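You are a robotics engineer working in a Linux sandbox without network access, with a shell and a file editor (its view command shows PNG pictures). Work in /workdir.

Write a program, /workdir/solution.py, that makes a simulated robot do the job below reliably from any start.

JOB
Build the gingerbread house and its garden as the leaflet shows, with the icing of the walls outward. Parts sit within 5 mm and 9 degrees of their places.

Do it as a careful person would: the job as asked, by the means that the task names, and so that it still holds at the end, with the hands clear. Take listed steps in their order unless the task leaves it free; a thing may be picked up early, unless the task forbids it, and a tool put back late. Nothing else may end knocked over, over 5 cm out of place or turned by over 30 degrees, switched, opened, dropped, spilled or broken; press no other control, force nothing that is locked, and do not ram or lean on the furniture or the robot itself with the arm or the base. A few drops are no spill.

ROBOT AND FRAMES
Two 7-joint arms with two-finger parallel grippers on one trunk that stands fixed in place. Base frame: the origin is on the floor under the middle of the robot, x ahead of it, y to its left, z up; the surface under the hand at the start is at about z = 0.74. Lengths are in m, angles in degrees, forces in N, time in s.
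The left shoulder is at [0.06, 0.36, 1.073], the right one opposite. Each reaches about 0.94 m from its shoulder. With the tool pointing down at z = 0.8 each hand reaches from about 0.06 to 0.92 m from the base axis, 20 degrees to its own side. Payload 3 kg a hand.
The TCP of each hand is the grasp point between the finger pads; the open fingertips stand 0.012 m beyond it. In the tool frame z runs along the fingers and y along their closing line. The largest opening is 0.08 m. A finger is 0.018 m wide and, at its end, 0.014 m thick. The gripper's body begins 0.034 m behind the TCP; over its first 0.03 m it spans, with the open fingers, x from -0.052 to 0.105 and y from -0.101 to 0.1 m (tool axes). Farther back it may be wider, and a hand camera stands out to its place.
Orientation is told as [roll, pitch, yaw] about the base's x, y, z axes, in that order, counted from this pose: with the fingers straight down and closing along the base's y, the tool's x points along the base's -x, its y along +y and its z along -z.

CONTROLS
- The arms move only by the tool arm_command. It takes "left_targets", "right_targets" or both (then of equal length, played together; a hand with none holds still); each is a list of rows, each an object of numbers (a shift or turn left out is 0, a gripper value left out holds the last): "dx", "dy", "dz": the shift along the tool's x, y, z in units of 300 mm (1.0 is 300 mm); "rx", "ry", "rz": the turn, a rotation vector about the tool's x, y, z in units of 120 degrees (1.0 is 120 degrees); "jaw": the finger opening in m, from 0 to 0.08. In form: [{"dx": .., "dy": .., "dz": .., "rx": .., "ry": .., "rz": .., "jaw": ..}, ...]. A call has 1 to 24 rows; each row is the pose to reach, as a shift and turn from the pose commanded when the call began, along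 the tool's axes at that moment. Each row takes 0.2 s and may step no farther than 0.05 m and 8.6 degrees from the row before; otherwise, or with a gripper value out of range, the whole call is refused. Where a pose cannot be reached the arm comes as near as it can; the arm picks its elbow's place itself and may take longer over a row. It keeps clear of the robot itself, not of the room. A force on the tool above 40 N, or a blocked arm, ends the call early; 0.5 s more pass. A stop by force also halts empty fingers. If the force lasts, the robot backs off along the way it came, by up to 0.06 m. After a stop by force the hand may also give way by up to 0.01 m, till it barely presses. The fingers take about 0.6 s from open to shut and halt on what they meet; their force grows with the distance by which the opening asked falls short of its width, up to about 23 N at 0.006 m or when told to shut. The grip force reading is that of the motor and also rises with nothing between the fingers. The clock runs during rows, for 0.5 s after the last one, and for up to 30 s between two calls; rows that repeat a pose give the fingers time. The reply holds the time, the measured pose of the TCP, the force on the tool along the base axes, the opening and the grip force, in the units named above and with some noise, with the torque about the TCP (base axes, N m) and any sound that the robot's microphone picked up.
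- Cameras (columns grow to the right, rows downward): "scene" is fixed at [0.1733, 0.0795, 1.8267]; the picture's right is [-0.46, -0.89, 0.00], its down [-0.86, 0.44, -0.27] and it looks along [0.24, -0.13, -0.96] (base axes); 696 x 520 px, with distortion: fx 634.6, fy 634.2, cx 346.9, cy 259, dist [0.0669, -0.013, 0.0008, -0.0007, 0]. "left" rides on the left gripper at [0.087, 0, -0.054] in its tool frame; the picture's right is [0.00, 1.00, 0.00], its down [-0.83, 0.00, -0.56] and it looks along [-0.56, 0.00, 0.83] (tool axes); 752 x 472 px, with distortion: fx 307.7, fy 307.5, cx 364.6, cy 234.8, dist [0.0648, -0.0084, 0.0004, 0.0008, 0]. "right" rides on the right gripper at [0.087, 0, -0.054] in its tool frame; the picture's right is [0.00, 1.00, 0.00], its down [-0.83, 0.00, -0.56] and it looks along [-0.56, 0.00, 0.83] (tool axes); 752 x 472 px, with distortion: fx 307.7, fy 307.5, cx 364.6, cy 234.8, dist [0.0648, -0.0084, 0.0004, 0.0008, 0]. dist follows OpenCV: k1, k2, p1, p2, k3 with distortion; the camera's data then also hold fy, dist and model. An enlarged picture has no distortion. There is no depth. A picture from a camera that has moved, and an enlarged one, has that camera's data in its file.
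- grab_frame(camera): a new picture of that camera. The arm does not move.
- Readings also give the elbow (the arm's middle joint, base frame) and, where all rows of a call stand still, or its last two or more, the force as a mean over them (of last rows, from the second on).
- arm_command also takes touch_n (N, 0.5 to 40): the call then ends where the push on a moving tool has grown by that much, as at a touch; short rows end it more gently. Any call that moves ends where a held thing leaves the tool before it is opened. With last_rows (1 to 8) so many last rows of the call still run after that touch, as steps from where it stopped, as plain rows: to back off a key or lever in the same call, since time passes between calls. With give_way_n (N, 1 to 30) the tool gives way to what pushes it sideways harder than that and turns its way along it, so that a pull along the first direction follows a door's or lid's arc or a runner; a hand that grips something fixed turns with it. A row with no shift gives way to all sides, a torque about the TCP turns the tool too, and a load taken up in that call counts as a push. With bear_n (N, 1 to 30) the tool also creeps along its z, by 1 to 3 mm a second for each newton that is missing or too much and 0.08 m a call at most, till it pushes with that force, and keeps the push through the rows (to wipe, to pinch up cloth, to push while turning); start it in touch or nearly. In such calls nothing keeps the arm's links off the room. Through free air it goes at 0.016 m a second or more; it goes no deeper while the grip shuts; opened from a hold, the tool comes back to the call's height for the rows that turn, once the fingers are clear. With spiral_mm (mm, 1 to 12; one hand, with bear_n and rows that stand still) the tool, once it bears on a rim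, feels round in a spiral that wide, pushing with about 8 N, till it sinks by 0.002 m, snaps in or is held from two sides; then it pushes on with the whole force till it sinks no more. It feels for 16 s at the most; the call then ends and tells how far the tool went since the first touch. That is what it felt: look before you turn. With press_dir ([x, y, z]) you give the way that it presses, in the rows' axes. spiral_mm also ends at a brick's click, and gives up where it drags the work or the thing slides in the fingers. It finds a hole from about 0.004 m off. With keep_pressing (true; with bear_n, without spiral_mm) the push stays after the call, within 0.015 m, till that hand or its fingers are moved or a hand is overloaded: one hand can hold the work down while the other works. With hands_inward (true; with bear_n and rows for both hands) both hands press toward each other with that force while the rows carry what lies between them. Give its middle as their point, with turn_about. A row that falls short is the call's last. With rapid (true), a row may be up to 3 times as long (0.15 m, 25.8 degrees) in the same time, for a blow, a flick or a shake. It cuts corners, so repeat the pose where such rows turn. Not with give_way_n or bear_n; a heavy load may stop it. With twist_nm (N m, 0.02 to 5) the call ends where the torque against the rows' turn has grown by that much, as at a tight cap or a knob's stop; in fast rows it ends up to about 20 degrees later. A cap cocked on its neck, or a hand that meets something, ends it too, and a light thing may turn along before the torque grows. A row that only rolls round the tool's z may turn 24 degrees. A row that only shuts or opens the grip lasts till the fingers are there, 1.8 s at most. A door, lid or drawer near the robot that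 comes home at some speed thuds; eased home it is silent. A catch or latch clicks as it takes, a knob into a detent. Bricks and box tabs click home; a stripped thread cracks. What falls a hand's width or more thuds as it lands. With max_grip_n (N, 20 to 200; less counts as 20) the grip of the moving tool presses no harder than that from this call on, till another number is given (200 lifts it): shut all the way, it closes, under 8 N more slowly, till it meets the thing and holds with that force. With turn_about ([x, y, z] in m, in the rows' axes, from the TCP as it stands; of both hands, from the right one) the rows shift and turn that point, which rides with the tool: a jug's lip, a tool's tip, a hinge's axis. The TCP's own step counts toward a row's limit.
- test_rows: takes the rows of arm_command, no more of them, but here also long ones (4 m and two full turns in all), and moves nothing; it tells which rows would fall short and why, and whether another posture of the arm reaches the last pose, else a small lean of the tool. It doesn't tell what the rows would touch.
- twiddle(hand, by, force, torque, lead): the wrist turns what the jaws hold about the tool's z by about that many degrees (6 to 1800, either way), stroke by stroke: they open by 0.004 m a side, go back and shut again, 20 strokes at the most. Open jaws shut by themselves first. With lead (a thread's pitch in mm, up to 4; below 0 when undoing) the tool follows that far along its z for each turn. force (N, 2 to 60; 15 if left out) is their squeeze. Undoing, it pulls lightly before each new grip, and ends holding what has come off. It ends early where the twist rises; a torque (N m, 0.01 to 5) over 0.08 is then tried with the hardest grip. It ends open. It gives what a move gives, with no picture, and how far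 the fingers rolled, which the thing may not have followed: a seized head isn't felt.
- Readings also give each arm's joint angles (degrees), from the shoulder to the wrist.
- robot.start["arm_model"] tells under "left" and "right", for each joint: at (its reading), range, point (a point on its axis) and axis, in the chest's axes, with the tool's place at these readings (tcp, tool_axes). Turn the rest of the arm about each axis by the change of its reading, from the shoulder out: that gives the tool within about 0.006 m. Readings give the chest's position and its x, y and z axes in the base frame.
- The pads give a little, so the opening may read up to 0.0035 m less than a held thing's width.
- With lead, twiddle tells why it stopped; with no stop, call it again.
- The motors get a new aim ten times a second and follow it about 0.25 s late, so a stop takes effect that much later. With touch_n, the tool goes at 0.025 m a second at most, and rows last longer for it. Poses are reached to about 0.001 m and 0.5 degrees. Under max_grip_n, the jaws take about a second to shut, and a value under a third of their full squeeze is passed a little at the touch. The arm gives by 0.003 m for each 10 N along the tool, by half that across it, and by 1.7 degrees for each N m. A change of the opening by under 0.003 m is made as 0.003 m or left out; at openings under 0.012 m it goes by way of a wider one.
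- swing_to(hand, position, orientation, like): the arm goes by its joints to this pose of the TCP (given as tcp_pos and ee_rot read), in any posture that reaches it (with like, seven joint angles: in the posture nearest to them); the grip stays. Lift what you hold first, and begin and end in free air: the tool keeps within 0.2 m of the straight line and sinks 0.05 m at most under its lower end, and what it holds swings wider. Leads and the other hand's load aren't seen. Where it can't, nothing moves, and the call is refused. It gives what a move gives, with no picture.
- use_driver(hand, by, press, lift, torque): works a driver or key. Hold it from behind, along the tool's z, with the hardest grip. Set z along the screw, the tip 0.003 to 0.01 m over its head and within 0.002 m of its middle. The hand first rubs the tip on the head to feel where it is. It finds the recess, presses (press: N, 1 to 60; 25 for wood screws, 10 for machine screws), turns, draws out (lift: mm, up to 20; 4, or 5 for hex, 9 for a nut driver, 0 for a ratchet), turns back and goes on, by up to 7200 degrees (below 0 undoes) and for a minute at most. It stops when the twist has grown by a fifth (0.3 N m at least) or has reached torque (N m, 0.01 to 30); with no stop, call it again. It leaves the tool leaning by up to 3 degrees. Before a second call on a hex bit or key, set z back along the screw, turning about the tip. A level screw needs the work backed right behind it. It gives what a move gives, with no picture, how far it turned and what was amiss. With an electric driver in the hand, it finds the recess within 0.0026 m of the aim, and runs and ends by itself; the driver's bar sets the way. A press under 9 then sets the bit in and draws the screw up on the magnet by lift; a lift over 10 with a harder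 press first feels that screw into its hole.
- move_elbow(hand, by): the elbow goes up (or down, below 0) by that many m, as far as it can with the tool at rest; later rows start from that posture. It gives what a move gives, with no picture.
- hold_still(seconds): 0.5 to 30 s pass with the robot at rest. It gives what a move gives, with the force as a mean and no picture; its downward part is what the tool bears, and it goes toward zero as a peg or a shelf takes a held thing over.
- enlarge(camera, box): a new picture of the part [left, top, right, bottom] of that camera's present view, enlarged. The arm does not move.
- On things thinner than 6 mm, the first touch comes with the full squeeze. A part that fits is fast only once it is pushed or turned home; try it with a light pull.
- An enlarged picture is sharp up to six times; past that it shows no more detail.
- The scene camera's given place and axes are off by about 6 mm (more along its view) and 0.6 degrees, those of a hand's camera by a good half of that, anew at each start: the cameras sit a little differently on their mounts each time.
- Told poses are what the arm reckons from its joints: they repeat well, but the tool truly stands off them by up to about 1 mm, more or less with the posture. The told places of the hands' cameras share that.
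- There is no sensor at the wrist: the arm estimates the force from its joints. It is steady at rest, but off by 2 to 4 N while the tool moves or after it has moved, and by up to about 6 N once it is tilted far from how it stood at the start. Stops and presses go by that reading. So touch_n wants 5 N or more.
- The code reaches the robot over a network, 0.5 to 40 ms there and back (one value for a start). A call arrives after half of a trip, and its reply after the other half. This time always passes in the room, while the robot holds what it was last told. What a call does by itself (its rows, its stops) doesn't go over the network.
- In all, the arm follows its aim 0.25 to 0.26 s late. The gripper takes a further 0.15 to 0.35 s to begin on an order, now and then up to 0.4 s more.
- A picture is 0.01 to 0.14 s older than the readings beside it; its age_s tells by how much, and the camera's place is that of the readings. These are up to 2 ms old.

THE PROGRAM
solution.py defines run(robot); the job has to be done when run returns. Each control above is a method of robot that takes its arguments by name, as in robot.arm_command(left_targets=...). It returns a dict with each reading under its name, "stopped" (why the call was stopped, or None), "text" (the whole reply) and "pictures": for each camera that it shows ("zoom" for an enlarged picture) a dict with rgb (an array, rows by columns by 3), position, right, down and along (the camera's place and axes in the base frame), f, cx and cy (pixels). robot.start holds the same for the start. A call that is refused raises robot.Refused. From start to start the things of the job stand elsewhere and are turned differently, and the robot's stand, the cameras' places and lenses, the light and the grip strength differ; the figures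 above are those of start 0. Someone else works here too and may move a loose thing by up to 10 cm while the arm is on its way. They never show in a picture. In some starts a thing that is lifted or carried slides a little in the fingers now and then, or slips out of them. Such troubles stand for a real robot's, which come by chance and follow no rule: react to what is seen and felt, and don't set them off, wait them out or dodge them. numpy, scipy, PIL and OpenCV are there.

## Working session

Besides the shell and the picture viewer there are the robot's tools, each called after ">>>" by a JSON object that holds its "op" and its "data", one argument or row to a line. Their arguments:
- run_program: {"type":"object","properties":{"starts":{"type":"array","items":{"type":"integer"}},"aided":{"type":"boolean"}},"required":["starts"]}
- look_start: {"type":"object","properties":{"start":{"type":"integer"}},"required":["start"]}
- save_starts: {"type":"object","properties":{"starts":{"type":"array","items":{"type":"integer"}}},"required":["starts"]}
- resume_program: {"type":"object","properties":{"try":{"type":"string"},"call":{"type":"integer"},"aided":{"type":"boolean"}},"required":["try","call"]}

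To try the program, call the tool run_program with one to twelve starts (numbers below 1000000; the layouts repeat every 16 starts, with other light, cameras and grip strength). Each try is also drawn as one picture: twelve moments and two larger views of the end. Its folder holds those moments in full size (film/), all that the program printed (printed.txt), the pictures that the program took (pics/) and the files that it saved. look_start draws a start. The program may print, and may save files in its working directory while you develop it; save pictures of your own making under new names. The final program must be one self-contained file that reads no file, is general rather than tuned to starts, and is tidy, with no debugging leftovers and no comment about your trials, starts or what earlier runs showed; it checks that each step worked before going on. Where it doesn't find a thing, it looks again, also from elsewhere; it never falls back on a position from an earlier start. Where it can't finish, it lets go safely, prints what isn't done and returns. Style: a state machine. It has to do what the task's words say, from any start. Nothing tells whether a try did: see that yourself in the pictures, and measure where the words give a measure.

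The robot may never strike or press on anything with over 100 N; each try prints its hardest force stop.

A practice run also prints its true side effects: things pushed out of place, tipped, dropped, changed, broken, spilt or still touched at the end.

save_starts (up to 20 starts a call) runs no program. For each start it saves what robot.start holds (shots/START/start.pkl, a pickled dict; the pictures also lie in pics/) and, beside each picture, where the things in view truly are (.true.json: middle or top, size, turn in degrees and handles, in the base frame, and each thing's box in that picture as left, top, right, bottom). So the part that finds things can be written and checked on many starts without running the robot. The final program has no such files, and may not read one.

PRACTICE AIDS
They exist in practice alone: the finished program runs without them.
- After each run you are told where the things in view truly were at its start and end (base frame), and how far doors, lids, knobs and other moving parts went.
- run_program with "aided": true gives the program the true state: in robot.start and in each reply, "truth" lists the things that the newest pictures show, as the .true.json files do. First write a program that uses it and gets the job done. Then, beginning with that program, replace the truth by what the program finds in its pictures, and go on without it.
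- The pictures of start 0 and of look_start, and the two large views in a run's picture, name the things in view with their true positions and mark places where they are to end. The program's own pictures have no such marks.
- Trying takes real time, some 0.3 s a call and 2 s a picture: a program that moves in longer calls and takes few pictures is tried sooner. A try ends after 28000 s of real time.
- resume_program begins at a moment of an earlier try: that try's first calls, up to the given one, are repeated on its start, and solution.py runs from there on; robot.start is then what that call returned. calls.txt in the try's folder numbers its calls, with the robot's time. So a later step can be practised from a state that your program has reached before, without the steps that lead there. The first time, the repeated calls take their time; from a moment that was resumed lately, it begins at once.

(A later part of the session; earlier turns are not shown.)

```bash
cd /workdir; ps aux | grep drop.py | head; python dev/sum.py 044 | cut -c1-700; grep -c . dev/d0c.txt dev/d1c.txt; grep -h FAIL dev/d0c.txt dev/d1c.txt | wc -l; wc dev/src/*.py
```

```text
agent     9790  0.0  0.0   4320  2684 ?        S    04:45   0:00 grep drop.py
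== 044_start44
1@83: cpu27.4 l0.9 DROPPED back gable [686. 321. 783.] MEASURE@100[ 1.5 -0.8 -23.8 -0.3 -0.6 0.9]  [0.2 0.8]s0.4
2@130: l0.8 DROPPED side wall [613. 170. 869.] SOUND 143 ['heard: thud'] [CARR: dropped on purpose] SEARCH@148 #134fit_=0.00 #135fit_=0.00 #136fit_=0.00 r1.3 detour(green gumdrop) l1.3  [1.5 1.1]s0.4
3@225: DRAG@234 push(side wall [ 12. -10.] cost -14.6 way [0. 0.] tool [551.4 183.6 777.4   1.3   2.2 -36.3]) FLIPPED side wall FLIPPED side wall l10.2 relay MEASURE@289[ 0.3 0.1 -0.9 0.2 1.7 0.6]  [0.1 0.7]s0.4
4@320: r1.5 DROPPED roof panel [ 648. -351.  784.] SEARCH@342 r1.5  [0.5 0.6]s0.8
5@380: r2.0 DROPPED roof panel [ 738. -182.  906.] SOUND 399 ['heard: thud'] [CARR: dropped on purpose] SEARCH@403 #255fit_=0.46 r3.0  [0.3 0.3]s0.6
6@442: r5.2 detour(lollipop) DROPPED lollipop [ 566. -301.  844.] [CARR: dropped on purpose] r4.8 MEASURE@492[ 1.3 -0.8 1.2 -1.1 1. 2.4]  [0.8 0.4]s-0.2
7@516: r1.0 DROPPED lower tree half [607.  93. 944.] SOUND 528 ['heard: thud'] [CARR: dropped on purpose] SEARCH@532 #312fit_=0.00 #313fit_=0.00 #314fit_=0.07 #316fit_=0.00 #317fit_=0.00 DRAG@550 drag(lower tree half [-144.    1.] cost -10.2 way [0. 0.] tool [651.2  95.1 790.   18.2 -15.1 -89.2]) stop(DR558) #324refi=0.00 #328fit_=0.00 #329fit_=0.00 #330fit_=0.12 DRAG@583 drag(lower tree half [-144.    1.] cost -10.3 way [0. 0.] tool [638.   96.7 786.7  -4.6  -9.4 -72. ]) stop(DR590) #337refi=0.00 #341fit_=0.00 #342fit_=0.00 #343fit_=0.07 #345refi=0.02 SEARCH@626 #357fit_=0.00 #358fit_=0.00 r3.9 MEASURE@652[ 0. -0.1 -0.3 -0.4 0. 0.1]  [0.6 0.7]s0.1
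8@683: DRAG@691 drag(lower tree half [-90.  33.] cost -8.3 way [0. 0.] tool [636.8  97.  786.4  -4.6  -9.4 -72. ]) stop(DR699) #411refi=0.00 #414fit_=0.00 #415fit_=0.00 #416fit_=0.08 DRAG@723 drag(lower tree half [-135.  -49.] cost -8.4 way [0. 0.] tool [647.1 109.5 789.9  18.2 -15.1 -89.2]) stop(DR731) #423refi=0.00 #424refi=0.00 #431fit_=0.00 #432fit_=0.00 #433fit_=0.10 DRAG@755 drag(lower tree half [-135.  -49.] cost -8.5 way [0. 0.] tool [626.8  98.4 788.1  -4.9 -35.  -73.7]) stop(DR763) #440refi=0.00 #441refi=0.00 #448fit_=0.00 #449fit_=0.00 #450fit_=0.10 DRAG@787 drag(lower tree half [-135.  -49.] cost -7.9 way [0. 0.] tool [635.2 103.1 786.7  -0.1  21.7 113.7]) stop(DR796) #457refi=0.
10@908: l2.0 MEASURE@922[-0.6 0.7 0.3 0.5 0.8 0.7]  [0.9 0.5]s-0.0
11@957: l9.3 detour(lollipop in hole) DROPPED lollipop [599. -91. 923.] SOUND 980 ['heard: thud'] [CARR: dropped on purpose] SEARCH@984 #584fit_=0.00 #585fit_=0.00 DRAG@1006 drag(lollipop [-80.  -7.] cost -8.4 way [0. 0.] tool [ 600.  -136.4  786.7    0.4   -0.5   55. ]) stop(DR1014) #596refi=0.12 #597refi=0.12 l8.2 relay MEASURE@1070[-2.8 -0.2 -0.1 0.5 -6.2 1.1]  [1.6 3.3]s0.5
12@1103: r2.1 DROPPED candy cane [ 530. -372.  853.] [CARR: dropped on purpose] SEARCH@1127 #659refi=0.00 #660fit_=0.01 #661fit_=0.00 #662fit_=0.07 #664fit_=0.00 #665fit_=0.00 #666fit_=0.00 #667fit_=0.00 r3.6 MEASURE@1160[-1.4 -2.1 0.2 -2.2 0.5 0.6]  [1.5 2.6]s-0.1
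13@1190: r10.1 relay MEASURE@1228[ 1.4 0.8 -0.2 0.5 -0.5 -0.5]  [1.7 2.9]s0.1
15@1291: SEARCH@1291 #764fit_=0.00 #765fit_=0.00 r6.8 MEASURE@1326[ 4.8 0.4 -9. 1.4 -4.7 0.7] [VERI: does not sit in its place] #808refi=0.44 #809refi=0.44 #810refi=0.44 #811refi=0.44 SEARCH@1375 #820fit_=0.44 DRAG@1393 [DRAG: no grip would do for the green gumdrop] DRAG@1403 [DRAG: no grip would do for the green gumdrop] l13.0 MEASURE@1427[-8.9 0.4 2.7 0.9 32. -0.3] stop(SE1444) stop(SE1445) [SEAT: was held up 11 mm over its place] [CARR: cannot be set down with this grip] MEASURE@1452[-8.9 0.4 2.7 0.9 32. -0.3] SEARCH@1476 #874fit_=0.35
16@1495: r7.8 detour(green gumdrop) r3.0  [1.1 0.1]s0.2
18@1580: l3.0 stop(SE1597) stop(SE1598) [SEAT: was held up 9 mm over its place] MEASURE@1602[ 1.1 0.4 0.1 0.5 -0.1 0.7]  [0.9 0.9]s-0.2
-1@1659: front gable: no longer in its place side wall: no longer in its place lollipop: no longer in its place
0@1719: SEARCH@1719 #1060fit_=0.00 #1061fit_=0.30 #1062refi=0.00 #1063fit_=0.00 #1064fit_=0.00 #1065fit_=0.00 #1066refi=0.18 #1067fit_=0.00 #1068fit_=0.30 #1069refi=0.00 #1070fit_=0.00 #1071fit_=0.00 #1072fit_=0.00 #1073refi=0.18 pry front gable [812. 467. 807.] #1074fit_=0.00 #1075fit_=0.46 #1076refi=0.20 #1077refi=0.20 #1078fit_=0.00 #1079fit_=0.46 #1080refi=0.20 #1081refi=0.20 [SEAR: not found] cpu31.3 SEARCH@1738 #1087fit_=0.00 #1089fit_=0.00 #1090fit_=0.00 #1091fit_=0.00 #1092refi=0.00 #1093fit_=0.00 #1094fit_=0.00 #1095fit_=0.00 #1096refi=0.00 #1097fit_=0.37
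2@1763: SEARCH@1763 #1100fit_=0.00 #1101fit_=0.00 #1102fit_=0.00 #1103refi=0.00 #1104refi=0.00 #1105fit_=0.00 #1106fit_=0.00 #1107fit_=0.00 #1108refi=0.00 #1109refi=0.00 pry side wall [813. 471. 807.] #1110fit_=0.00 #1111fit_=0.00 #1112fit_=0.00 #1113refi=0.00 #1114fit_=0.00 #1115fit_=0.00 #1116fit_=0.00 #1117refi=0.00 [SEAR: not found] SEARCH@1784 #1123fit_=0.00 #1124fit_=0.00 #1125fit_=0.00 #1126refi=0.00 #1127fit_=0.00 #1128fit_=0.00 #1129fit_=0.00 #1130refi=0.00 pry side wall [813.  19. 799.] #1131fit_=0.00 #1132fit_=0.00 #1133fit_=0.00 #1134refi=0.18 #1135refi=0.18 #1136fit_=0.00 #1137fit_=0.00 #1138fit_=0.00 #1139refi=0.18 #1140refi=0.18 [SEAR: not found] SEARCH@1813 #1143fit_=0.00 #11
11@1943: l1.2 DROPPED lollipop [562. 114. 899.] [CARR: dropped on purpose] SEARCH@1967 #1235fit_=0.00 #1236fit_=0.00 #1238refi=0.42 #1239refi=0.41 SEARCH@1990 #1244fit_=0.00 #1245fit_=0.00 DRAG@2010 push(lollipop [-128.  -10.] cost -10.5 way [0. 0.] tool [566.  147.9 769.7  10.8  -3.7 -84.9]) stop(DR2018) DRAG@2041 drag(lollipop [-112.   -9.] cost -10.6 way [0. 0.] tool [ 524.2  141.1  782.3   -0.1   -0.9 -102.3]) stop(DR2049) stop(DR2051) DRAG@2074 drag(lollipop [-128.  -10.] cost -10.7 way [0. 0.] tool [519.5 144.6 782.5   0.   -1.4 -51.5]) stop(DR2083) #1260refi=0.00 #1261refi=0.00 #1262fit_=0.00 #1263fit_=0.00 DRAG@2109 drag(lollipop [-128.  -10.] cost -10.6 way [0. 0.] tool [511.  140.5
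END calls 2305 cpu 1255
== 044_start45
1@92: l0.8 DROPPED back gable [652. 396. 852.] [CARR: dropped on purpose] SEARCH@111 #96fit_=0.13 #97fit_=0.00 FLIPPED back gable l1.1 MEASURE@143[ 1.1 0.2 -1.6 0.1 -0.3 0.3]  [0.6 2. ]s0.7
3@205: l1.5 DROPPED side wall [600. 245. 876.] [CARR: dropped on purpose] SEARCH@221 #179fit_=0.00 #180fit_=0.00 #181fit_=0.27 FLIPPED side wall l10.4 relay MEASURE@262[ 0.1 -0.2 -1.8 -0.1 0.2 -0. ]  [0.6 0.4]s-0.4
5@323: r1.4 DROPPED roof panel [ 615. -295.  784.] SEARCH@344 r1.3  [0.5 0.6]s0.1
6@382: r5.3 detour(lollipop) DROPPED lollipop [ 458. -219.  863.] [CARR: dropped on purpose] r4.9 stop(PI425) [PICK: the right hand was held up] r5.6 stop(PI444) [PICK: the right hand was held up] l4.8 stop(PI463) [PICK: the left hand was held up] r7.4 stop(PI481) [PICK: the right hand was held up] r7.6  [0.6 0.6]s0.2
7@511: l1.0 DROPPED lower tree half [472. 338. 818.] [CARR: dropped on purpose] SEARCH@528 #296fit_=0.17 #297fit_=0.00 #298fit_=0.03 #300fit_=0.00 #301fit_=0.00 #302fit_=0.00 #303fit_=0.00 l3.2  [0.9 2.1]s0.3
8@562: l8.4 chance detour(lower tree half) stop(PI579 arm_command row 5 (left hand): the held thing left the tool; the commanded pose is now the) [PICK: the left hand was held up] SEARCH@582 #335fit_=0.09 #336fit_=0.00 #337fit_=0.00 #339fit_=0.00 #340fit_=0.00 #341fit_=0.00 #342fit_=0.00 l7.2 chance detour(lower tree half) stop(PI607 arm_command row 3 (left hand): the held thing left the tool; the commanded pose is now the) DRAG@628 push(lower tree half [-16.   0.] cost -9.2 way [0. 0.] tool [ 640.5 -167.8  778.   -12.8   -3.9   89.5]) r12.4 relay MEASURE@681[ 1.1 -0.2 3. -0.1 -0.5 1. ]  [1.2 2.5]s1.4
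9@712: l2.1 DROPPED upper tree half [648. 227. 860.] [CARR: dropped on purpose] SEARCH@730 #410fit_=0.00 #411fit_=0.20 #412fit_=0.01 l2.2  [1.2 0.4]s-0.4
10@767: DRAG@774 push(upper tree half [ 14. 143.] cost 3.7 way [0. 0.] tool [690.8 223.6 773.3 -22.  -16.9  -1.8]) #441refi=0.01 #442fit_=0.00 #443fit_=0.00 #444fit_=0.02 DRAG@808 drag(upper tree half [24. 42.] cost 3.4 way [0. 0.] tool [694.2 361.5 766.3  -0.7 -10.3 -37.3]) stop(DR815) stop(DR817 arm_command row 16 (left hand): the force on the tool passed its limit at 40 N (the readin) DRAG@841 drag(upper tree half [16. 28.] cost 4.6 way [0. 0.] tool [709.7 405.  769.1   9.4  21.4  88.2]) stop(DR852) DRAG@878 [DRAG: no grip would do for the upper tree half] DRAG@887 [DRAG: no grip would do for the upper tree half] DRAG@896 [DRAG: no grip would do for the upper tree half] DRAG@905 [DRAG: no
12@980: r2.8 DROPPED candy cane [ 486. -230.  866.] [CARR: dropped on purpose] SEARCH@1008 #517fit_=0.00 #518fit_=0.00 #519fit_=0.01 r3.2 MEASURE@1040[-0.7 -1.1 0.1 -0.5 0.3 1.7]  [1.6 2.7]s0.1
13@1070: r10.1 detour(candy cane in hole) DROPPED candy cane [ 517. -295.  810.] [CARR: dropped on purpose] SEARCH@1097 #567fit_=0.00 #568fit_=0.00 #569fit_=0.00 r9.6 relay MEASURE@1141[-0.1 0.3 0.3 0. -0.3 -0.6]  [1.2 1.7]s0.9
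14@1172: r7.0 MEASURE@1196[ 2. -0.2 -0.2 -0.1 -5.6 1. ]  [1.4 0.3]s-0.3
17@1290: r7.6 DROPPED red gumdrop [474.  41. 838.] [CARR: dropped on purpose] SEARCH@1315 #699fit_=0.00 r5.1  [0.8 0.1]s-0.2
19@1379: l4.6 DROPPED fence [428. 450. 818.] [CARR: dropped on purpose] SEARCH@1394 #740fit_=0.00 l5.4 stop(SE1418)  [1.1 1.8]s0.9
END calls 1435 cpu 727
== 044_start46
== 044_start47
0@60: l0.6 DROPPED front gable [546. 182. 819.] [CARR: dropped on purpose] SEARCH@78 #81fit_=0.03 #82fit_=0.00 cpu38.5 l2.2 MEASURE@110[ 0.3 -0.5 -1.4 -0.2 -0.1 0.4]  [0.3 0.6]s-0.8
1@138: l0.8 DROPPED back gable [610. 327. 853.] [CARR: dropped on purpose] SEARCH@158 #139fit_=0.00 #140fit_=0.00 FLIPPED back gable DRAG@174 push(back gable [74. 62.] cost -6.8 way [0. 0.] tool [680.4 297.2 755.8  -1.6  -0.9 -36.8]) #145refi=0.28 #146fit_=0.06 #147fit_=0.00 FLIPPED back gable FLIPPED side wall l7.9 relay MEASURE@237[-1.6 0.9 -1. 0.6 1. 0. ]  [0.6 0.5]s0.3
6@393: r4.9 DROPPED sugar stick [ 553. -111.  866.] SOUND 411 ['heard: thud'] [CARR: dropped on purpose] SEARCH@415 r4.3  [0.5 0.1]s0.4
7@453: l1.2 DROPPED lower tree half [541. 148. 869.] [CARR: dropped on purpose] SEARCH@473 #303fit_=0.00 #304fit_=0.00 #305fit_=0.05 DRAG@489 drag(lower tree half [-56.  97.] cost -7.9 way [0. 0.] tool [577.9 133.7 790.1 -18.4  12.5  39.8]) stop(DR497) #312refi=0.00 #313refi=0.00 #318fit_=0.00 #319fit_=0.00 #320fit_=0.07 DRAG@522 drag(lower tree half [-56.  97.] cost -7.8 way [0. 0.] tool [577.9 134.9 790.9  18.2 -15.1 -89.2]) stop(DR530) #327refi=0.00 #328refi=0.00 #333fit_=0.00 #334fit_=0.00 #335fit_=0.03 cpu26.5 l3.7  [0.9 0.9]s0.8
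8@573: DRAG@582 drag(lower tree half [-48.  83.] cost -7.5 way [0. 0.] tool [576.7 143.  790.4  18.2 -15.1 -89.2]) stop(DR589) #361refi=0.00 #365fit_=0.00 #366fit_=0.00 #367fit_=0.03 cpu29.0 DRAG@614 drag(lower tree half [-48.  83.] cost -7.7 way [0. 0.] tool [ 571.3  156.3  785.5   -0.7   -1.2 -113.5]) stop(DR622) #374refi=0.00 #384fit_=0.00 #385fit_=0.00 #386fit_=0.00 cpu29.4 DRAG@646 push(lower tree half [-96.   8.] cost -9.0 way [0. 0.] tool [621.3 172.6 778.1   6.3  -1.9 -89.8]) #393refi=0.06 #394refi=0.06 #400fit_=0.00 #401fit_=0.01 #402fit_=0.00 DRAG@676 push(lower tree half [-30. -11.] cost -8.5 way [0. 0.] tool [533.8 169.8 776.5   0.5 -12.8 -72.5]) l7.8 relay MEASURE@732[ 0.4 0.3 0
9@763: l2.2 DROPPED upper tree half [600.  24. 905.] [CARR: dropped on purpose] SEARCH@783 #475fit_=0.01 #476fit_=0.04 #477fit_=0.03 DRAG@801 drag(upper tree half [ -72. -125.] cost -7.8 way [0. 0.] tool [637.  -69.9 790.5  16.8  29.9 -33.7]) stop(DR809) #482refi=0.00 #490fit_=0.00 #491fit_=0.09 #492fit_=0.07 l2.4  [2.3 4.2]s-0.5
10@857: DRAG@865 drag(upper tree half [-17. -95.] cost -8.1 way [0. 0.] tool [ 605.6 -106.9  787.9   -2.4  -17.   130.9]) stop(DR873) #521refi=0.00 #529fit_=0.02 #530fit_=0.00 #531fit_=0.06 DRAG@896 push(upper tree half [48. -4.] cost 3.4 way [0. 0.] tool [ 557.7 -143.2  765.8  -13.1  -16.9  139.2]) stop(DR904) #536refi=0.23 #542fit_=0.02 #543fit_=0.00 #544fit_=0.03 DRAG@926 [DRAG: no grip would do for the upper tree half] DRAG@935 [DRAG: no grip would do for the upper tree half] DRAG@944 [DRAG: no grip would do for the upper tree half] DRAG@953 [DRAG: no grip would do for the upper tree half] DRAG@962 [DRAG: no grip would do for the upper tree half] DRAG@971 [DRAG: no grip would do for the 
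11@983: r8.3 relay MEASURE@1017[ 1.5 0.1 0.2 -0.1 -0.5 0.8] stop(SE1036) [VERI: does not sit in its place] l0.8 MEASURE@1075[-0.3 -0.1 -0.3 0. -0.4 0.7] [VERI: does not sit in its place] l0.7 MEASURE@1133[ 0.6 -0.1 0.4 -0. -0.3 0.7] stop(SE1152) [VERI: does not sit in its place] l0.8 MEASURE@1191[0.6 0.1 0.1 0.1 1. 0.8]  [0.3 1.5]s0.3
12@1222: r3.0 DROPPED candy cane [450. -17. 843.] [CARR: dropped on purpose] SEARCH@1245 #758fit_=0.00 #759fit_=0.07 #760fit_=0.10 DRAG@1262 drag(candy cane [-56. -97.] cost -7.9 way [0. 0.] tool [469.  -13.  788.5   6.3  49.9 162.5]) stop(DR1271) #765refi=0.08 #771fit_=0.00 #772fit_=0.00 #773fit_=0.28 r7.5 detour(candy cane) r3.4 MEASURE@1343[ 1.4 -0.6 -0.2 -0.7 -0.8 0.8]  [1.3 2.2]s-0.4
13@1372: r11.6 relay MEASURE@1410[-0.1 -0.1 -1.9 -0.3 -0.5 -0.9]  [1.5 2.7]s0.1
16@1504: r5.1 DROPPED green gumdrop [ 380. -337.  820.] [CARR: dropped on purpose] SEARCH@1529 #901fit_=0.00 r4.6  [0.9 0.2]s0.6
17@1567: cpu27.0 r6.8 detour(red gumdrop) DROPPED red gumdrop [ 563. -341.  842.] [CARR: dropped on purpose] SEARCH@1592 #926fit_=0.00 r4.9  [0.5 0. ]s0.3
18@1631: l2.9 DROPPED fence [437. 149. 865.] [CARR: dropped on purpose] SEARCH@1649 #951fit_=0.00 #952fit_=0.01 #953fit_=0.00 r1.8 detour(fence) r3.6  [1. 0.4]s-0.3
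19@1713: #974refi=0.30 l10.8 chance detour(fence) l12.0 relay MEASURE@1781[-0.3 0. -0.5 0.2 0.6 -0.4] stop(SE1801)  [0.3 0.4]s0.1
END calls 1820 cpu 1116
== 044_start48
== 044_start49
1@83: l0.8 DROPPED back gable [567. 250. 852.] [CARR: dropped on purpose] SEARCH@102 #87fit_=0.25 #94fit_=0.00 #95fit_=0.02 #97fit_=0.32 #98fit_=0.00 #99fit_=0.00 FLIPPED back gable DRAG@119 push(back gable [-32.   3.] cost -4.1 way [0. 0.] tool [610.3 208.6 795.5  13.1 -15.6  -6.9]) DRAG@149 push(back gable [16. -2.] cost -1.6 way [0. 0.] tool [446.2 209.  778.6 -12.6  25.1 -92.4]) #121refi=0.48 #131fit_=0.42 #132fit_=0.00 #133fit_=0.00 DRAG@180 drag(back gable [12. 10.] cost 1.0 way [0. 0.] tool [ 515.4  253.1  825.2   -3.     4.9 -164.6]) #138refi=0.25 #139refi=0.41 #150fit_=0.00 #151fit_=0.00 #153fit_=0.20 #154fit_=0.00 #155fit_=0.00 cpu28.4 l8.2 relay MEASURE@236[ 0.3 -0. -0.4 -0.1 0. 0
2@265: l1.3 stop(CA277 arm_command row 2 (left hand): the held thing left the tool; the commanded pose is now the) [CARR: the left hand was held up] SEARCH@281 #203refi=0.11 l1.8  [0.6 0.5]s-0.3
4@351: r1.4 DROPPED roof panel [ 520. -216.  853.] SOUND 370 ['heard: thud'] [CARR: dropped on purpose] SEARCH@374 r2.2  [1.5 0.3]s0.9
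5@414: r1.7 stop(PI431 arm_command row 6 (right hand): the held thing left the tool; the commanded pose is now th) [PICK: the right hand was held up] SEARCH@434 r1.7  [1.6 0.7]s0.0
< truncated lines 63-88 >
...   96. 1003.] SOUND 1476 ['heard: thud'] [CARR: dropped on purpose] SEARCH@1480 #788fit_=0.00 #789fit_=0.00 #790fit_=0.09 [PLAN: no grip would bring the fence to a free place] [PLAN: no grip would bring the fence to a free place] [PLAN: no grip would bring the fence to a free place] [PLAN: no grip would bring the fence to a free place] [PLAN: no grip would bring the fence to a free place] [PLAN: no grip would bring the fence to a free place] [PLAN: no grip would bring the fence to a free place] [PLAN: no grip would bring the fence to a free place] SKIPPED
END calls 1563 cpu 786
== 044_start51
0@62: cpu26.7 l0.7  [0.5 0.5]s-0.3
2@112: l1.0 DROPPED side wall [445. 222. 782.] MEASURE@128[0. 0. 0. 0. 0. 0.] MEASURE@139[0. 0. 0. 0. 0. 0.] stop(AL152) [ALIG: the left hand was held up] MEASURE@158[ 0.3 1.1 -24.3 1. 1.1 0.7]  [0.6 0.6]s-0.2
3@188: l2.1 DROPPED side wall [445. 328. 853.] [CARR: dropped on purpose] SEARCH@203 #185fit_=0.01 l2.9 stop(CA226 swing_to stopped (left hand): the held thing left the tool; the commanded pose is now the ) SOUND 226 ['heard: thud'] [CARR: the left arm was stopped: stopped (left hand): the held thing left the tool; the commanded pose is now] SEARCH@229 #195fit_=0.42 #201fit_=0.00 #202fit_=0.00 #203fit_=0.26 DRAG@245 push(side wall [  8. -14.] cost -8.2 way [0. 0.] tool [513.4 174.5 773.9  -2.1   3.9 -90.9]) #214refi=0.36 #215refi=0.36 #220refi=0.27 #225refi=0.27 FLIPPED side wall cpu40.5 FLIPPED side wall l8.9 relay MEASURE@298[-0.3 -0. -1.8 0.1 1.4 0.3]  [1.1 0.8]s-0.1
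4@328: SEARCH@328 r1.3 DROPPED roof panel [ 565. -396.  784.] SEARCH@360 r1.3  [0.8 0.6]s0.4
6@426: r5.4 DROPPED sugar stick [ 438. -322.  789.] SEARCH@446 #330fit_=0.48 r5.1  [0.3 0.5]s0.2
8@517: l2.3 DROPPED lower tree half [390. 328. 783.] MEASURE@534[ 4.3 1. -20. 0.7 -1.5 2.2] stop(SE552) stop(SE553) [SEAT: was held up 16 mm over its place] MEASURE@557[ 1.4 1. -25.4 0.5 -1.1 1.6]  [0.1 1.7]s0.0
10@614: l2.2 DROPPED upper tree half [527. 113. 865.] [CARR: dropped on purpose] SEARCH@630 #481fit_=0.01 #482fit_=0.04 #483fit_=0.28 l4.8 detour(upper tree half) r9.4 relay #493appr=0.46 MEASURE@710[-0.3 -0.1 1.6 -0.4 0.1 -1.2]  [0.7 0.6]s0.6
11@740: cpu33.8 l5.1 detour(lollipop) DROPPED lollipop [ 366. -245.  848.] SOUND 762 ['heard: thud'] [CARR: dropped on purpose] SEARCH@766 #547fit_=0.02 #548fit_=0.00 l12.7 relay MEASURE@816[-0.5 0. -0.5 0.1 0.8 -0.1] stop(SE834) stop(SE835) [SEAT: has turned in the fingers] MEASURE@843[-7.3 -0.1 -6.5 -0.1 -7.1 -0.7]  [1.7 3.3]s0.1
12@872: r3.2 DROPPED candy cane [ 467. -218.  887.] SOUND 894 ['heard: thud'] [CARR: dropped on purpose] SEARCH@898 #636fit_=0.39 #641fit_=0.01 #642fit_=0.17 #643fit_=0.00 r3.7 MEASURE@928[-0.5 -0.5 0.9 0.2 1.7 1.5]  [1.8 2.7]s0.0
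13@957: DRAG@970 push(candy cane [-64.   2.] cost -4.1 way [0. 0.] tool [ 582.2 -185.1  758.6   -8.    -9.5   73.6]) #683refi=0.38 #684refi=0.38 #688fit_=0.00 #689fit_=0.01 #690fit_=0.05 DRAG@999 push(candy cane [-16.  -0.] cost -3.4 way [0. 0.] tool [ 530.5 -173.2  755.9   -0.6   -1.2 -134.8]) r13.4 relay MEASURE@1054[ 1.2 -2.1 0.8 -1.8 0.7 1.8]  [1.7 2.5]s0.6
17@1175: l3.6 stop(CA1197 swing_to stopped (left hand): the held thing left the tool; the commanded pose is now the ) [CARR: the left arm was stopped: stopped (left hand): the held thing left the tool; the commanded pose is now] SEARCH@1200 #784fit_=0.00 cpu32.0 r5.9 detour(red gumdrop) r3.7  [0.4 0.2]s0.1
18@1267: l3.2 stop(CA1278 arm_command row 4 (left hand): the held thing left the tool; the commanded pose is now the) [CARR: the left hand was held up] SEARCH@1281 r3.8 stop(SE1311)  [0.9 0.8]s0.5
19@1319: r5.9 stop(CA1332 swing_to stopped (right hand): the held thing left the tool; the commanded pose is now the) [CARR: the right arm was stopped: stopped (right hand): the held thing left the tool; the commanded pose is n] SEARCH@1336 #830fit_=0.00 r6.9 [SEAT: the base was not seen in its place] MEASURE@1380[-0.8 1.2 0.8 1.1 0.9 -1.7]  [1.7 1.1]s1.9
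-1@1409: candy cane: no longer in its place
END calls 1509 cpu 746
== 044_start52
0@60: l0.7 DROPPED front gable [499. 284. 818.] [CARR: dropped on purpose] SEARCH@75 l1.7 stop(PI94 arm_command row 3 (left hand): the held thing left the tool; the commanded pose is now the)  [0.3 1.2]s0.2
4@217: r1.4 DROPPED roof panel [548.  18. 905.] [CARR: dropped on purpose] SEARCH@241 #197refi=0.38 #198refi=0.39 SEARCH@262 r9.2 chance detour(roof panel) stop(PI287 arm_command row 3 (right hand): the held thing left the tool; the commanded pose is now th) r2.5 [ALIG: the base was not seen in its place] MEASURE@328[-0.8 0.6 0.4 -0.3 5.4 1.2]  [0.7 0.4]s0.4
6@380: r5.7 DROPPED sugar stick [ 506. -114.  869.] SOUND 398 ['heard: thud'] [CARR: dropped on purpose] SEARCH@402 #274fit_=0.33 r6.0  [0.9 0.4]s0.9
9@497: l2.1 DROPPED upper tree half [546.  -8. 919.] [CARR: dropped on purpose] SEARCH@513 #348fit_=0.01 #349fit_=0.02 #350fit_=0.00 #351refi=0.46 #352fit_=0.01 #353fit_=0.02 #354fit_=0.00 #355refi=0.46 pry upper tree half [711. -24. 791.] #356fit_=0.00 #357fit_=0.00 #358fit_=0.00 #359refi=0.17 #360fit_=0.00 #361fit_=0.00 #362fit_=0.00 #363refi=0.17 cpu40.7 SEARCH@538 #376fit_=0.01 #377fit_=0.03 #378fit_=0.00 r3.5 stop(PI569 arm_command row 3 (right hand): the held thing left the tool; the commanded pose is now th) MEASURE@575[-3.7 0.3 -2.6 -0.1 4.4 1.4]  [0.5 1.7]s0.1
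11@640: l5.5 DROPPED lollipop [410.  32. 901.] SOUND 663 ['heard: thud'] [CARR: dropped on purpose] SEARCH@667 #458fit_=0.01 #459fit_=0.00 r6.3 detour(lollipop) r6.5 MEASURE@726[ 0.1 -0.6 -0.1 0.5 -0.4 0.5]  [2.3 0.9]s-0.2
12@760: #516fit_=0.49 r3.3 DROPPED candy cane [391. -74. 832.] [CARR: dropped on purpose] SEARCH@786 #523fit_=0.00 #524fit_=0.00 #525fit_=0.00 r7.9 detour(candy cane) r3.6 MEASURE@841[-0.5 0.2 0.5 0.2 0.9 0.7]  [1.4 2.3]s0.5
13@869: r11.7 relay MEASURE@908[ 0.5 -0.4 0. -0.4 -0.3 0.2]  [1.8 2.1]s0.3
14@938: [STUD: the left hand was held up] REF942 REF943 REF944 REF944 r6.4  [1.6 0.1]s-0.3
15@979: r6.6 DROPPED green gumdrop [ 510. -203.  845.] SOUND 998 ['heard: thud'] [CARR: dropped on purpose] SEARCH@1002 #633fit_=0.00 #634fit_=0.00 r3.7 detour(green gumdrop) l7.2  [1.1 0.1]s0.0
16@1073: DRAG@1082 drag(green gumdrop [64.  0.] cost -7.1 way [0. 0.] tool [ 549.5 -133.8  774.9   -3.7   -3.2   88.8]) stop(DR1089) #662refi=0.00 #663fit_=0.00 DRAG@1113 drag(green gumdrop [60. 22.] cost -6.7 way [0. 0.] tool [ 539.1 -136.3  777.1   -0.7   29.2  -79.4]) stop(DR1120) #669refi=0.00 #670fit_=0.00 DRAG@1144 drag(green gumdrop [48.  0.] cost -9.3 way [0. 0.] tool [ 552.2 -133.   773.8   -2.4    4.2  -89.3]) stop(DR1153) #676refi=0.00 #677fit_=0.00 r7.3 detour(green gumdrop) r3.9  [0.9 0.1]s-0.3
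17@1229: r6.4 DROPPED red gumdrop [ 491. -110.  875.] SOUND 1250 ['heard: thud'] [CARR: dropped on purpose] SEARCH@1254 #711fit_=0.00 r3.5 detour(red gumdrop) r11.4 detour(red gumdrop) REF1307 REF1307 REF1307 REF1307 r4.3  [0.7 0.1]s0.1
19@1385: l9.6 DROPPED fence [405. 230. 842.] [CARR: dropped on purpose] SEARCH@1400 #773fit_=0.00 #774fit_=0.01 #775fit_=0.10 r3.9 chance detour(fence) #783refi=0.30 DRAG@1449 push(fence [25. 21.] cost -8.6 way [0. 0.] tool [ 398.5 -290.6  775.2    0.6   -5.4 -137.1]) l13.4 relay MEASURE@1509[-0.5 0.1 -3.5 0.1 0. -0.4]  [0.2 1.1]s0.4
-1@1540: [INSP: the right hand was held up] sugar stick: no longer in its place lollipop: no longer in its place
6@1582: SEARCH@1582 pry sugar stick [ 681. -156.  827.] #898refi=0.00 #901refi=0.00 [SEAR: not found] SEARCH@1604 #908refi=0.01 #909refi=0.01 #912refi=0.01 #913refi=0.01 pry sugar stick [ 715. -123.  791.] #916refi=0.00 #919refi=0.00 [SEAR: not found] SEARCH@1633 [SEAR: not found] SEARCH@1645 [SEAR: not found] SEARCH@1654 pry sugar stick [ 682. -177.  827.] #937refi=0.00 #940refi=0.00 [SEAR: not found] SEARCH@1674 #946refi=0.00 #947refi=0.14 SEARCH@1701 #954refi=0.00 #957refi=0.00 pry sugar stick [676. 177. 783.] SEARCH@1738 #969refi=0.00 #972refi=0.00 pry sugar stick [676. 178. 779.] SEARCH@1773 #984refi=0.00 #987refi=0.00 pry sugar stick [679. 178. 783.] SEARCH@1809 #999refi=0.00 #1002refi
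11@1976: l1.6 DROPPED lollipop [450. 154. 899.] [CARR: dropped on purpose] SEARCH@1998 #1068fit_=0.00 l2.4 MEASURE@2029[-0.8 0.5 -7. 1.7 -5. 2.6] stop(SE2046) [VERI: does not sit in its place] l2.4 MEASURE@2089[ 0.3 0.1 -0.5 0.2 -1.2 0.4] stop(SE2106) [VERI: does not sit in its place] l2.5 MEASURE@2148[-0. -0.1 -0.2 -0.2 -0.1 0.7]  [1.7 3.2]s0.2
END calls 2179 cpu 1008
== 044_start54
6@226: r4.8 DROPPED sugar stick [ 525. -324.  824.] [CARR: dropped on purpose] SEARCH@247 r5.1  [0.3 0.6]s0.1
8@312: l1.3 DROPPED lower tree half [554. 264. 829.] [CARR: dropped on purpose] SEARCH@329 #224fit_=0.00 #225fit_=0.00 #226fit_=0.00 l9.3 relay MEASURE@373[-0.3 -0.1 -1. -0.2 0.1 -0.1]  [0.7 1.3]s0.4
9@404: l2.3 DROPPED upper tree half [658. 208. 838.] [CARR: dropped on purpose] SEARCH@421 l2.3  [1. 0.6]s0.3
10@457: l2.2 DROPPED upper tree half [598. 345. 805.] [CARR: dropped on purpose] SEARCH@472 #309fit_=0.00 l2.4  [0.4 0.4]s0.5
11@508: l8.2 [PICK: the fingers closed to 17 mm] #337refi=0.00 #338refi=0.00 SEARCH@550 #349fit_=0.00 #350fit_=0.00 l8.5 MEASURE@585[ 0.1 -0.4 0.6 -0.7 1. 0.3]  [2.1 5. ]s0.8
12@615: r2.3 DROPPED candy cane [ 556. -151.  890.] SOUND 636 ['heard: thud'] [CARR: dropped on purpose] SEARCH@640 #406fit_=0.02 #407fit_=0.16 #408fit_=0.06 r11.5 chance detour(candy cane) r4.5 [CARR: no free way for the right arm] [CARR: no free way for the right arm] [CARR: no free way for the right arm] MEASURE@699[-0.6 -1.3 0.9 -0.7 0.8 1.7] stop(SE718) stop(SE719) [SEAT: was held up 13 mm over its place] MEASURE@723[-2.4 -1.4 1.6 -0.7 2.2 1.8] stop(SE742) SEARCH@750 r4.9 MEASURE@786[-0.1 -0.1 -0.1 -0.2 -0.5 -0.1]  [1.9 3.9]s0.4
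13@818: r10.9 relay MEASURE@855[ 1.2 0.5 0.4 0.2 -0.6 -0.5]  [1.5 1.9]s0.5
14@885: r7.4 DROPPED red gumdrop [ 585. -150.  848.] [CARR: dropped on purpose] SEARCH@910 #557fit_=0.00 #558fit_=0.00 l7.4  [3.3 2. ]s-0.4
16@988: r3.1 DROPPED green gumdrop [ 578. -161.  867.] SOUND 1006 ['heard: thud'] [CARR: dropped on purpose] SEARCH@1010 #602fit_=0.00 r4.8  [0.5 0. ]s0.5
19@1108: l5.6 DROPPED fence [494.  85. 821.] [CARR: dropped on purpose] SEARCH@1124 #665fit_=0.00 #666fit_=0.00
END calls 1163 cpu 438
== 044_start56
== 044_start59
0@60: l1.1 DROPPED front gable [601. 183. 783.] MEASURE@76[ 0.9 0.4 -24.1 0. -0.4 0.4]  [1.2 0.7]s0.3
1@108: l0.4 DROPPED back gable [594.  89. 874.] SOUND 120 ['heard: thud'] [CARR: dropped on purpose] SEARCH@124 #118refi=0.46 #122fit_=0.00 #123fit_=0.00 #129refi=0.12 #134refi=0.12 cpu30.2 l2.3 MEASURE@155[0.5 0.9 0.7 0.7 0.1 0.3]  [0.6 0.8]s0.1
2@183: l1.0 DROPPED side wall [550.  79. 850.] [CARR: dropped on purpose] SEARCH@201 #194fit_=0.00 #195fit_=0.05 #196fit_=0.00 #202refi=0.33 #207refi=0.33 FLIPPED side wall cpu31.5 l1.3 MEASURE@231[ 0.4 -0.1 -0.8 0.1 -0.3 0.3]  [0.6 0.4]s1.0
3@261: l0.7 DROPPED side wall [545. 278. 782.] MEASURE@278[ 0.2 -0.2 -25. -0.4 -0. 1. ]  [3.2 1. ]s-0.3
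4@310: SEARCH@310 #294fit_=0.49 r1.3  [0.7 0.4]s0.5
5@349: r1.3 DROPPED roof panel [ 624. -291.  783.] SEARCH@369 r1.2  [0.9 0.6]s0.0
6@408: r5.0 DROPPED sugar stick [ 558. -203.  866.] SOUND 426 ['heard: thud'] [CARR: dropped on purpose] SEARCH@430 r14.5  [0.7 0.2]s0.0
9@518: l2.1 DROPPED upper tree half [593.  98. 839.] [CARR: dropped on purpose] SEARCH@535 #420fit_=0.00 #421fit_=0.00 #422fit_=0.09 l2.1  [0.4 0.6]s0.5
10@571: l2.0 DROPPED upper tree half [592.  24. 878.] [CARR: dropped on purpose] SEARCH@592 #458fit_=0.00 #459fit_=0.01 #460fit_=0.03 r3.6 detour(green gumdrop) #464appr=0.00 #465refi=0.00 SEARCH@632 #477fit_=0.00 #478fit_=0.00 DRAG@650 drag(upper tree half [45. 16.] cost -7.7 way [0. 0.] tool [ 602.7   82.4  783.9    0.5   -0.2 -123.2]) stop(DR657) stop(DR659) r7.9 detour(upper tree half) stop(PI690 arm_command row 3 (right hand): the held thing left the tool; the commanded pose is now th) [PICK: the fingers closed to 55 mm] r9.3 detour(upper tree half) stop(PI713 arm_command row 3 (right hand): the held thing left the tool; the commanded pose is now th) r12.2 relay stop(PI743 arm_command r
11@802: cpu37.0 l9.1 relay stop(PI821 arm_command row 3 (left hand): the held thing left the tool; the commanded pose is now the) [PICK: the fingers closed to 2 mm] r12.8 relay stop(PI843 arm_command row 2 (right hand): the held thing left the tool; the commanded pose is now th) MEASURE@862[ 1.3 -0. -1.2 -0.5 4.9 1. ] [VERI: does not sit in its place] #597fit_=0.40 r1.2 MEASURE@922[-2.7 0.3 1.3 -0.1 -4.8 0.4] stop(SE940) stop(SE941) [SEAT: was held up 16 mm over its place] MEASURE@945[-2.2 0. 0.7 0.3 -3. -2.2]  [2.8 5.6]s-0.1
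14@1084: r7.2 DROPPED red gumdrop [ 538. -263.  830.] [CARR: dropped on purpose] SEARCH@1109 #774fit_=0.00 #775fit_=0.00 r7.6  [0.5 0.1]s-0.3
15@1148: r4.2 detour(green gumdrop) r8.4 detour(green gumdrop) r7.3 DROPPED green gumdrop [ 640. -121.  888.] SOUND 1222 ['heard: thud'] [CARR: dropped on purpose] SEARCH@1226 #806fit_=0.00 #807fit_=0.00 r3.0 detour(green gumdrop) #810appr=0.20 r7.6  [0.3 0. ]s1.0
16@1292: r8.8 detour(green gumdrop) r2.9  [0.6 0. ]s0.5
18@1383: l2.7 DROPPED fence [569.  81. 881.] SOUND 1397 ['heard: thud'] [CARR: dropped on purpose] SEARCH@1402 #870fit_=0.00 #871fit_=0.07 #872fit_=0.07 l3.6 stop(PI1425 arm_command row 3 (left hand): the held thing left the tool; the commanded pose is now the) MEASURE@1431[ 3.1 -0.1 2.2 -0.7 -1.6 -0.4] stop(SE1449) stop(SE1450) [SEAT: was held up 13 mm over its place] MEASURE@1454[ 2.1 -0.1 1.8 -0.8 -1.3 -0.8]  [1.4 0.9]s-0.3
19@1488: r5.5 DROPPED fence [ 653. -101.  931.] SOUND 1501 ['heard: thud'] [CARR: dropped on purpose] SEARCH@1505 #952fit_=0.00 #953fit_=0.00 #954fit_=0.18 r6.5 MEASURE@1537[-1.3 -0.2 -0.1 -0.9 0.6 -0.7]  [0.6 1.5]s0.3
-1@1565: lollipop: no longer in its place
11@1599: #1057refi=0.01 #1059refi=0.08 #1060refi=0.08 r6.7 detour(lollipop) DROPPED lollipop [ 607. -152.  860.] [CARR: dropped on purpose] SEARCH@1619 #1063fit_=0.03 #1064fit_=0.00 #1068refi=0.28 DRAG@1636 drag(lollipop [   2. -144.] cost -0.9 way [0. 0.] tool [ 607.4 -171.7  783.4    4.1   -8.9  108.5]) stop(DR1645) #1071refi=0.00 #1072fit_=0.00 #1073fit_=0.00 #1077refi=0.49 DRAG@1668 drag(lollipop [   2. -144.] cost 2.1 way [0. 0.] tool [ 607.6 -172.   781.6    4.1   -8.9  108.5]) #1080appr=0.45 stop(DR1677) #1082refi=0.00 #1083fit_=0.05 #1084fit_=0.00 DRAG@1700 drag(lollipop [   2. -144.] cost 1.6 way [0. 0.] tool [ 611.5 -169.2  782.8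    2.1  -34.4  106.8]) #1091appr=0.37 #1093refi=0.17
END calls 1815 cpu 990
dev/d0c.txt:6
dev/d1c.txt:196
3
    92    362   2737 dev/src/10_geometry.py
   195   1303   9879 dev/src/20_shapes.py
   334   2377  18262 dev/src/30_vision.py
   113    826   7111 dev/src/35_search.py
   231   1927  14312 dev/src/40_parts.py
   217   1248  10637 dev/src/50_arm.py
   353   2416  19920 dev/src/60_plan.py
   556   3946  32867 dev/src/65_world.py
   465   2611  24234 dev/src/70_job.py
  2556  17016 139959 total
```

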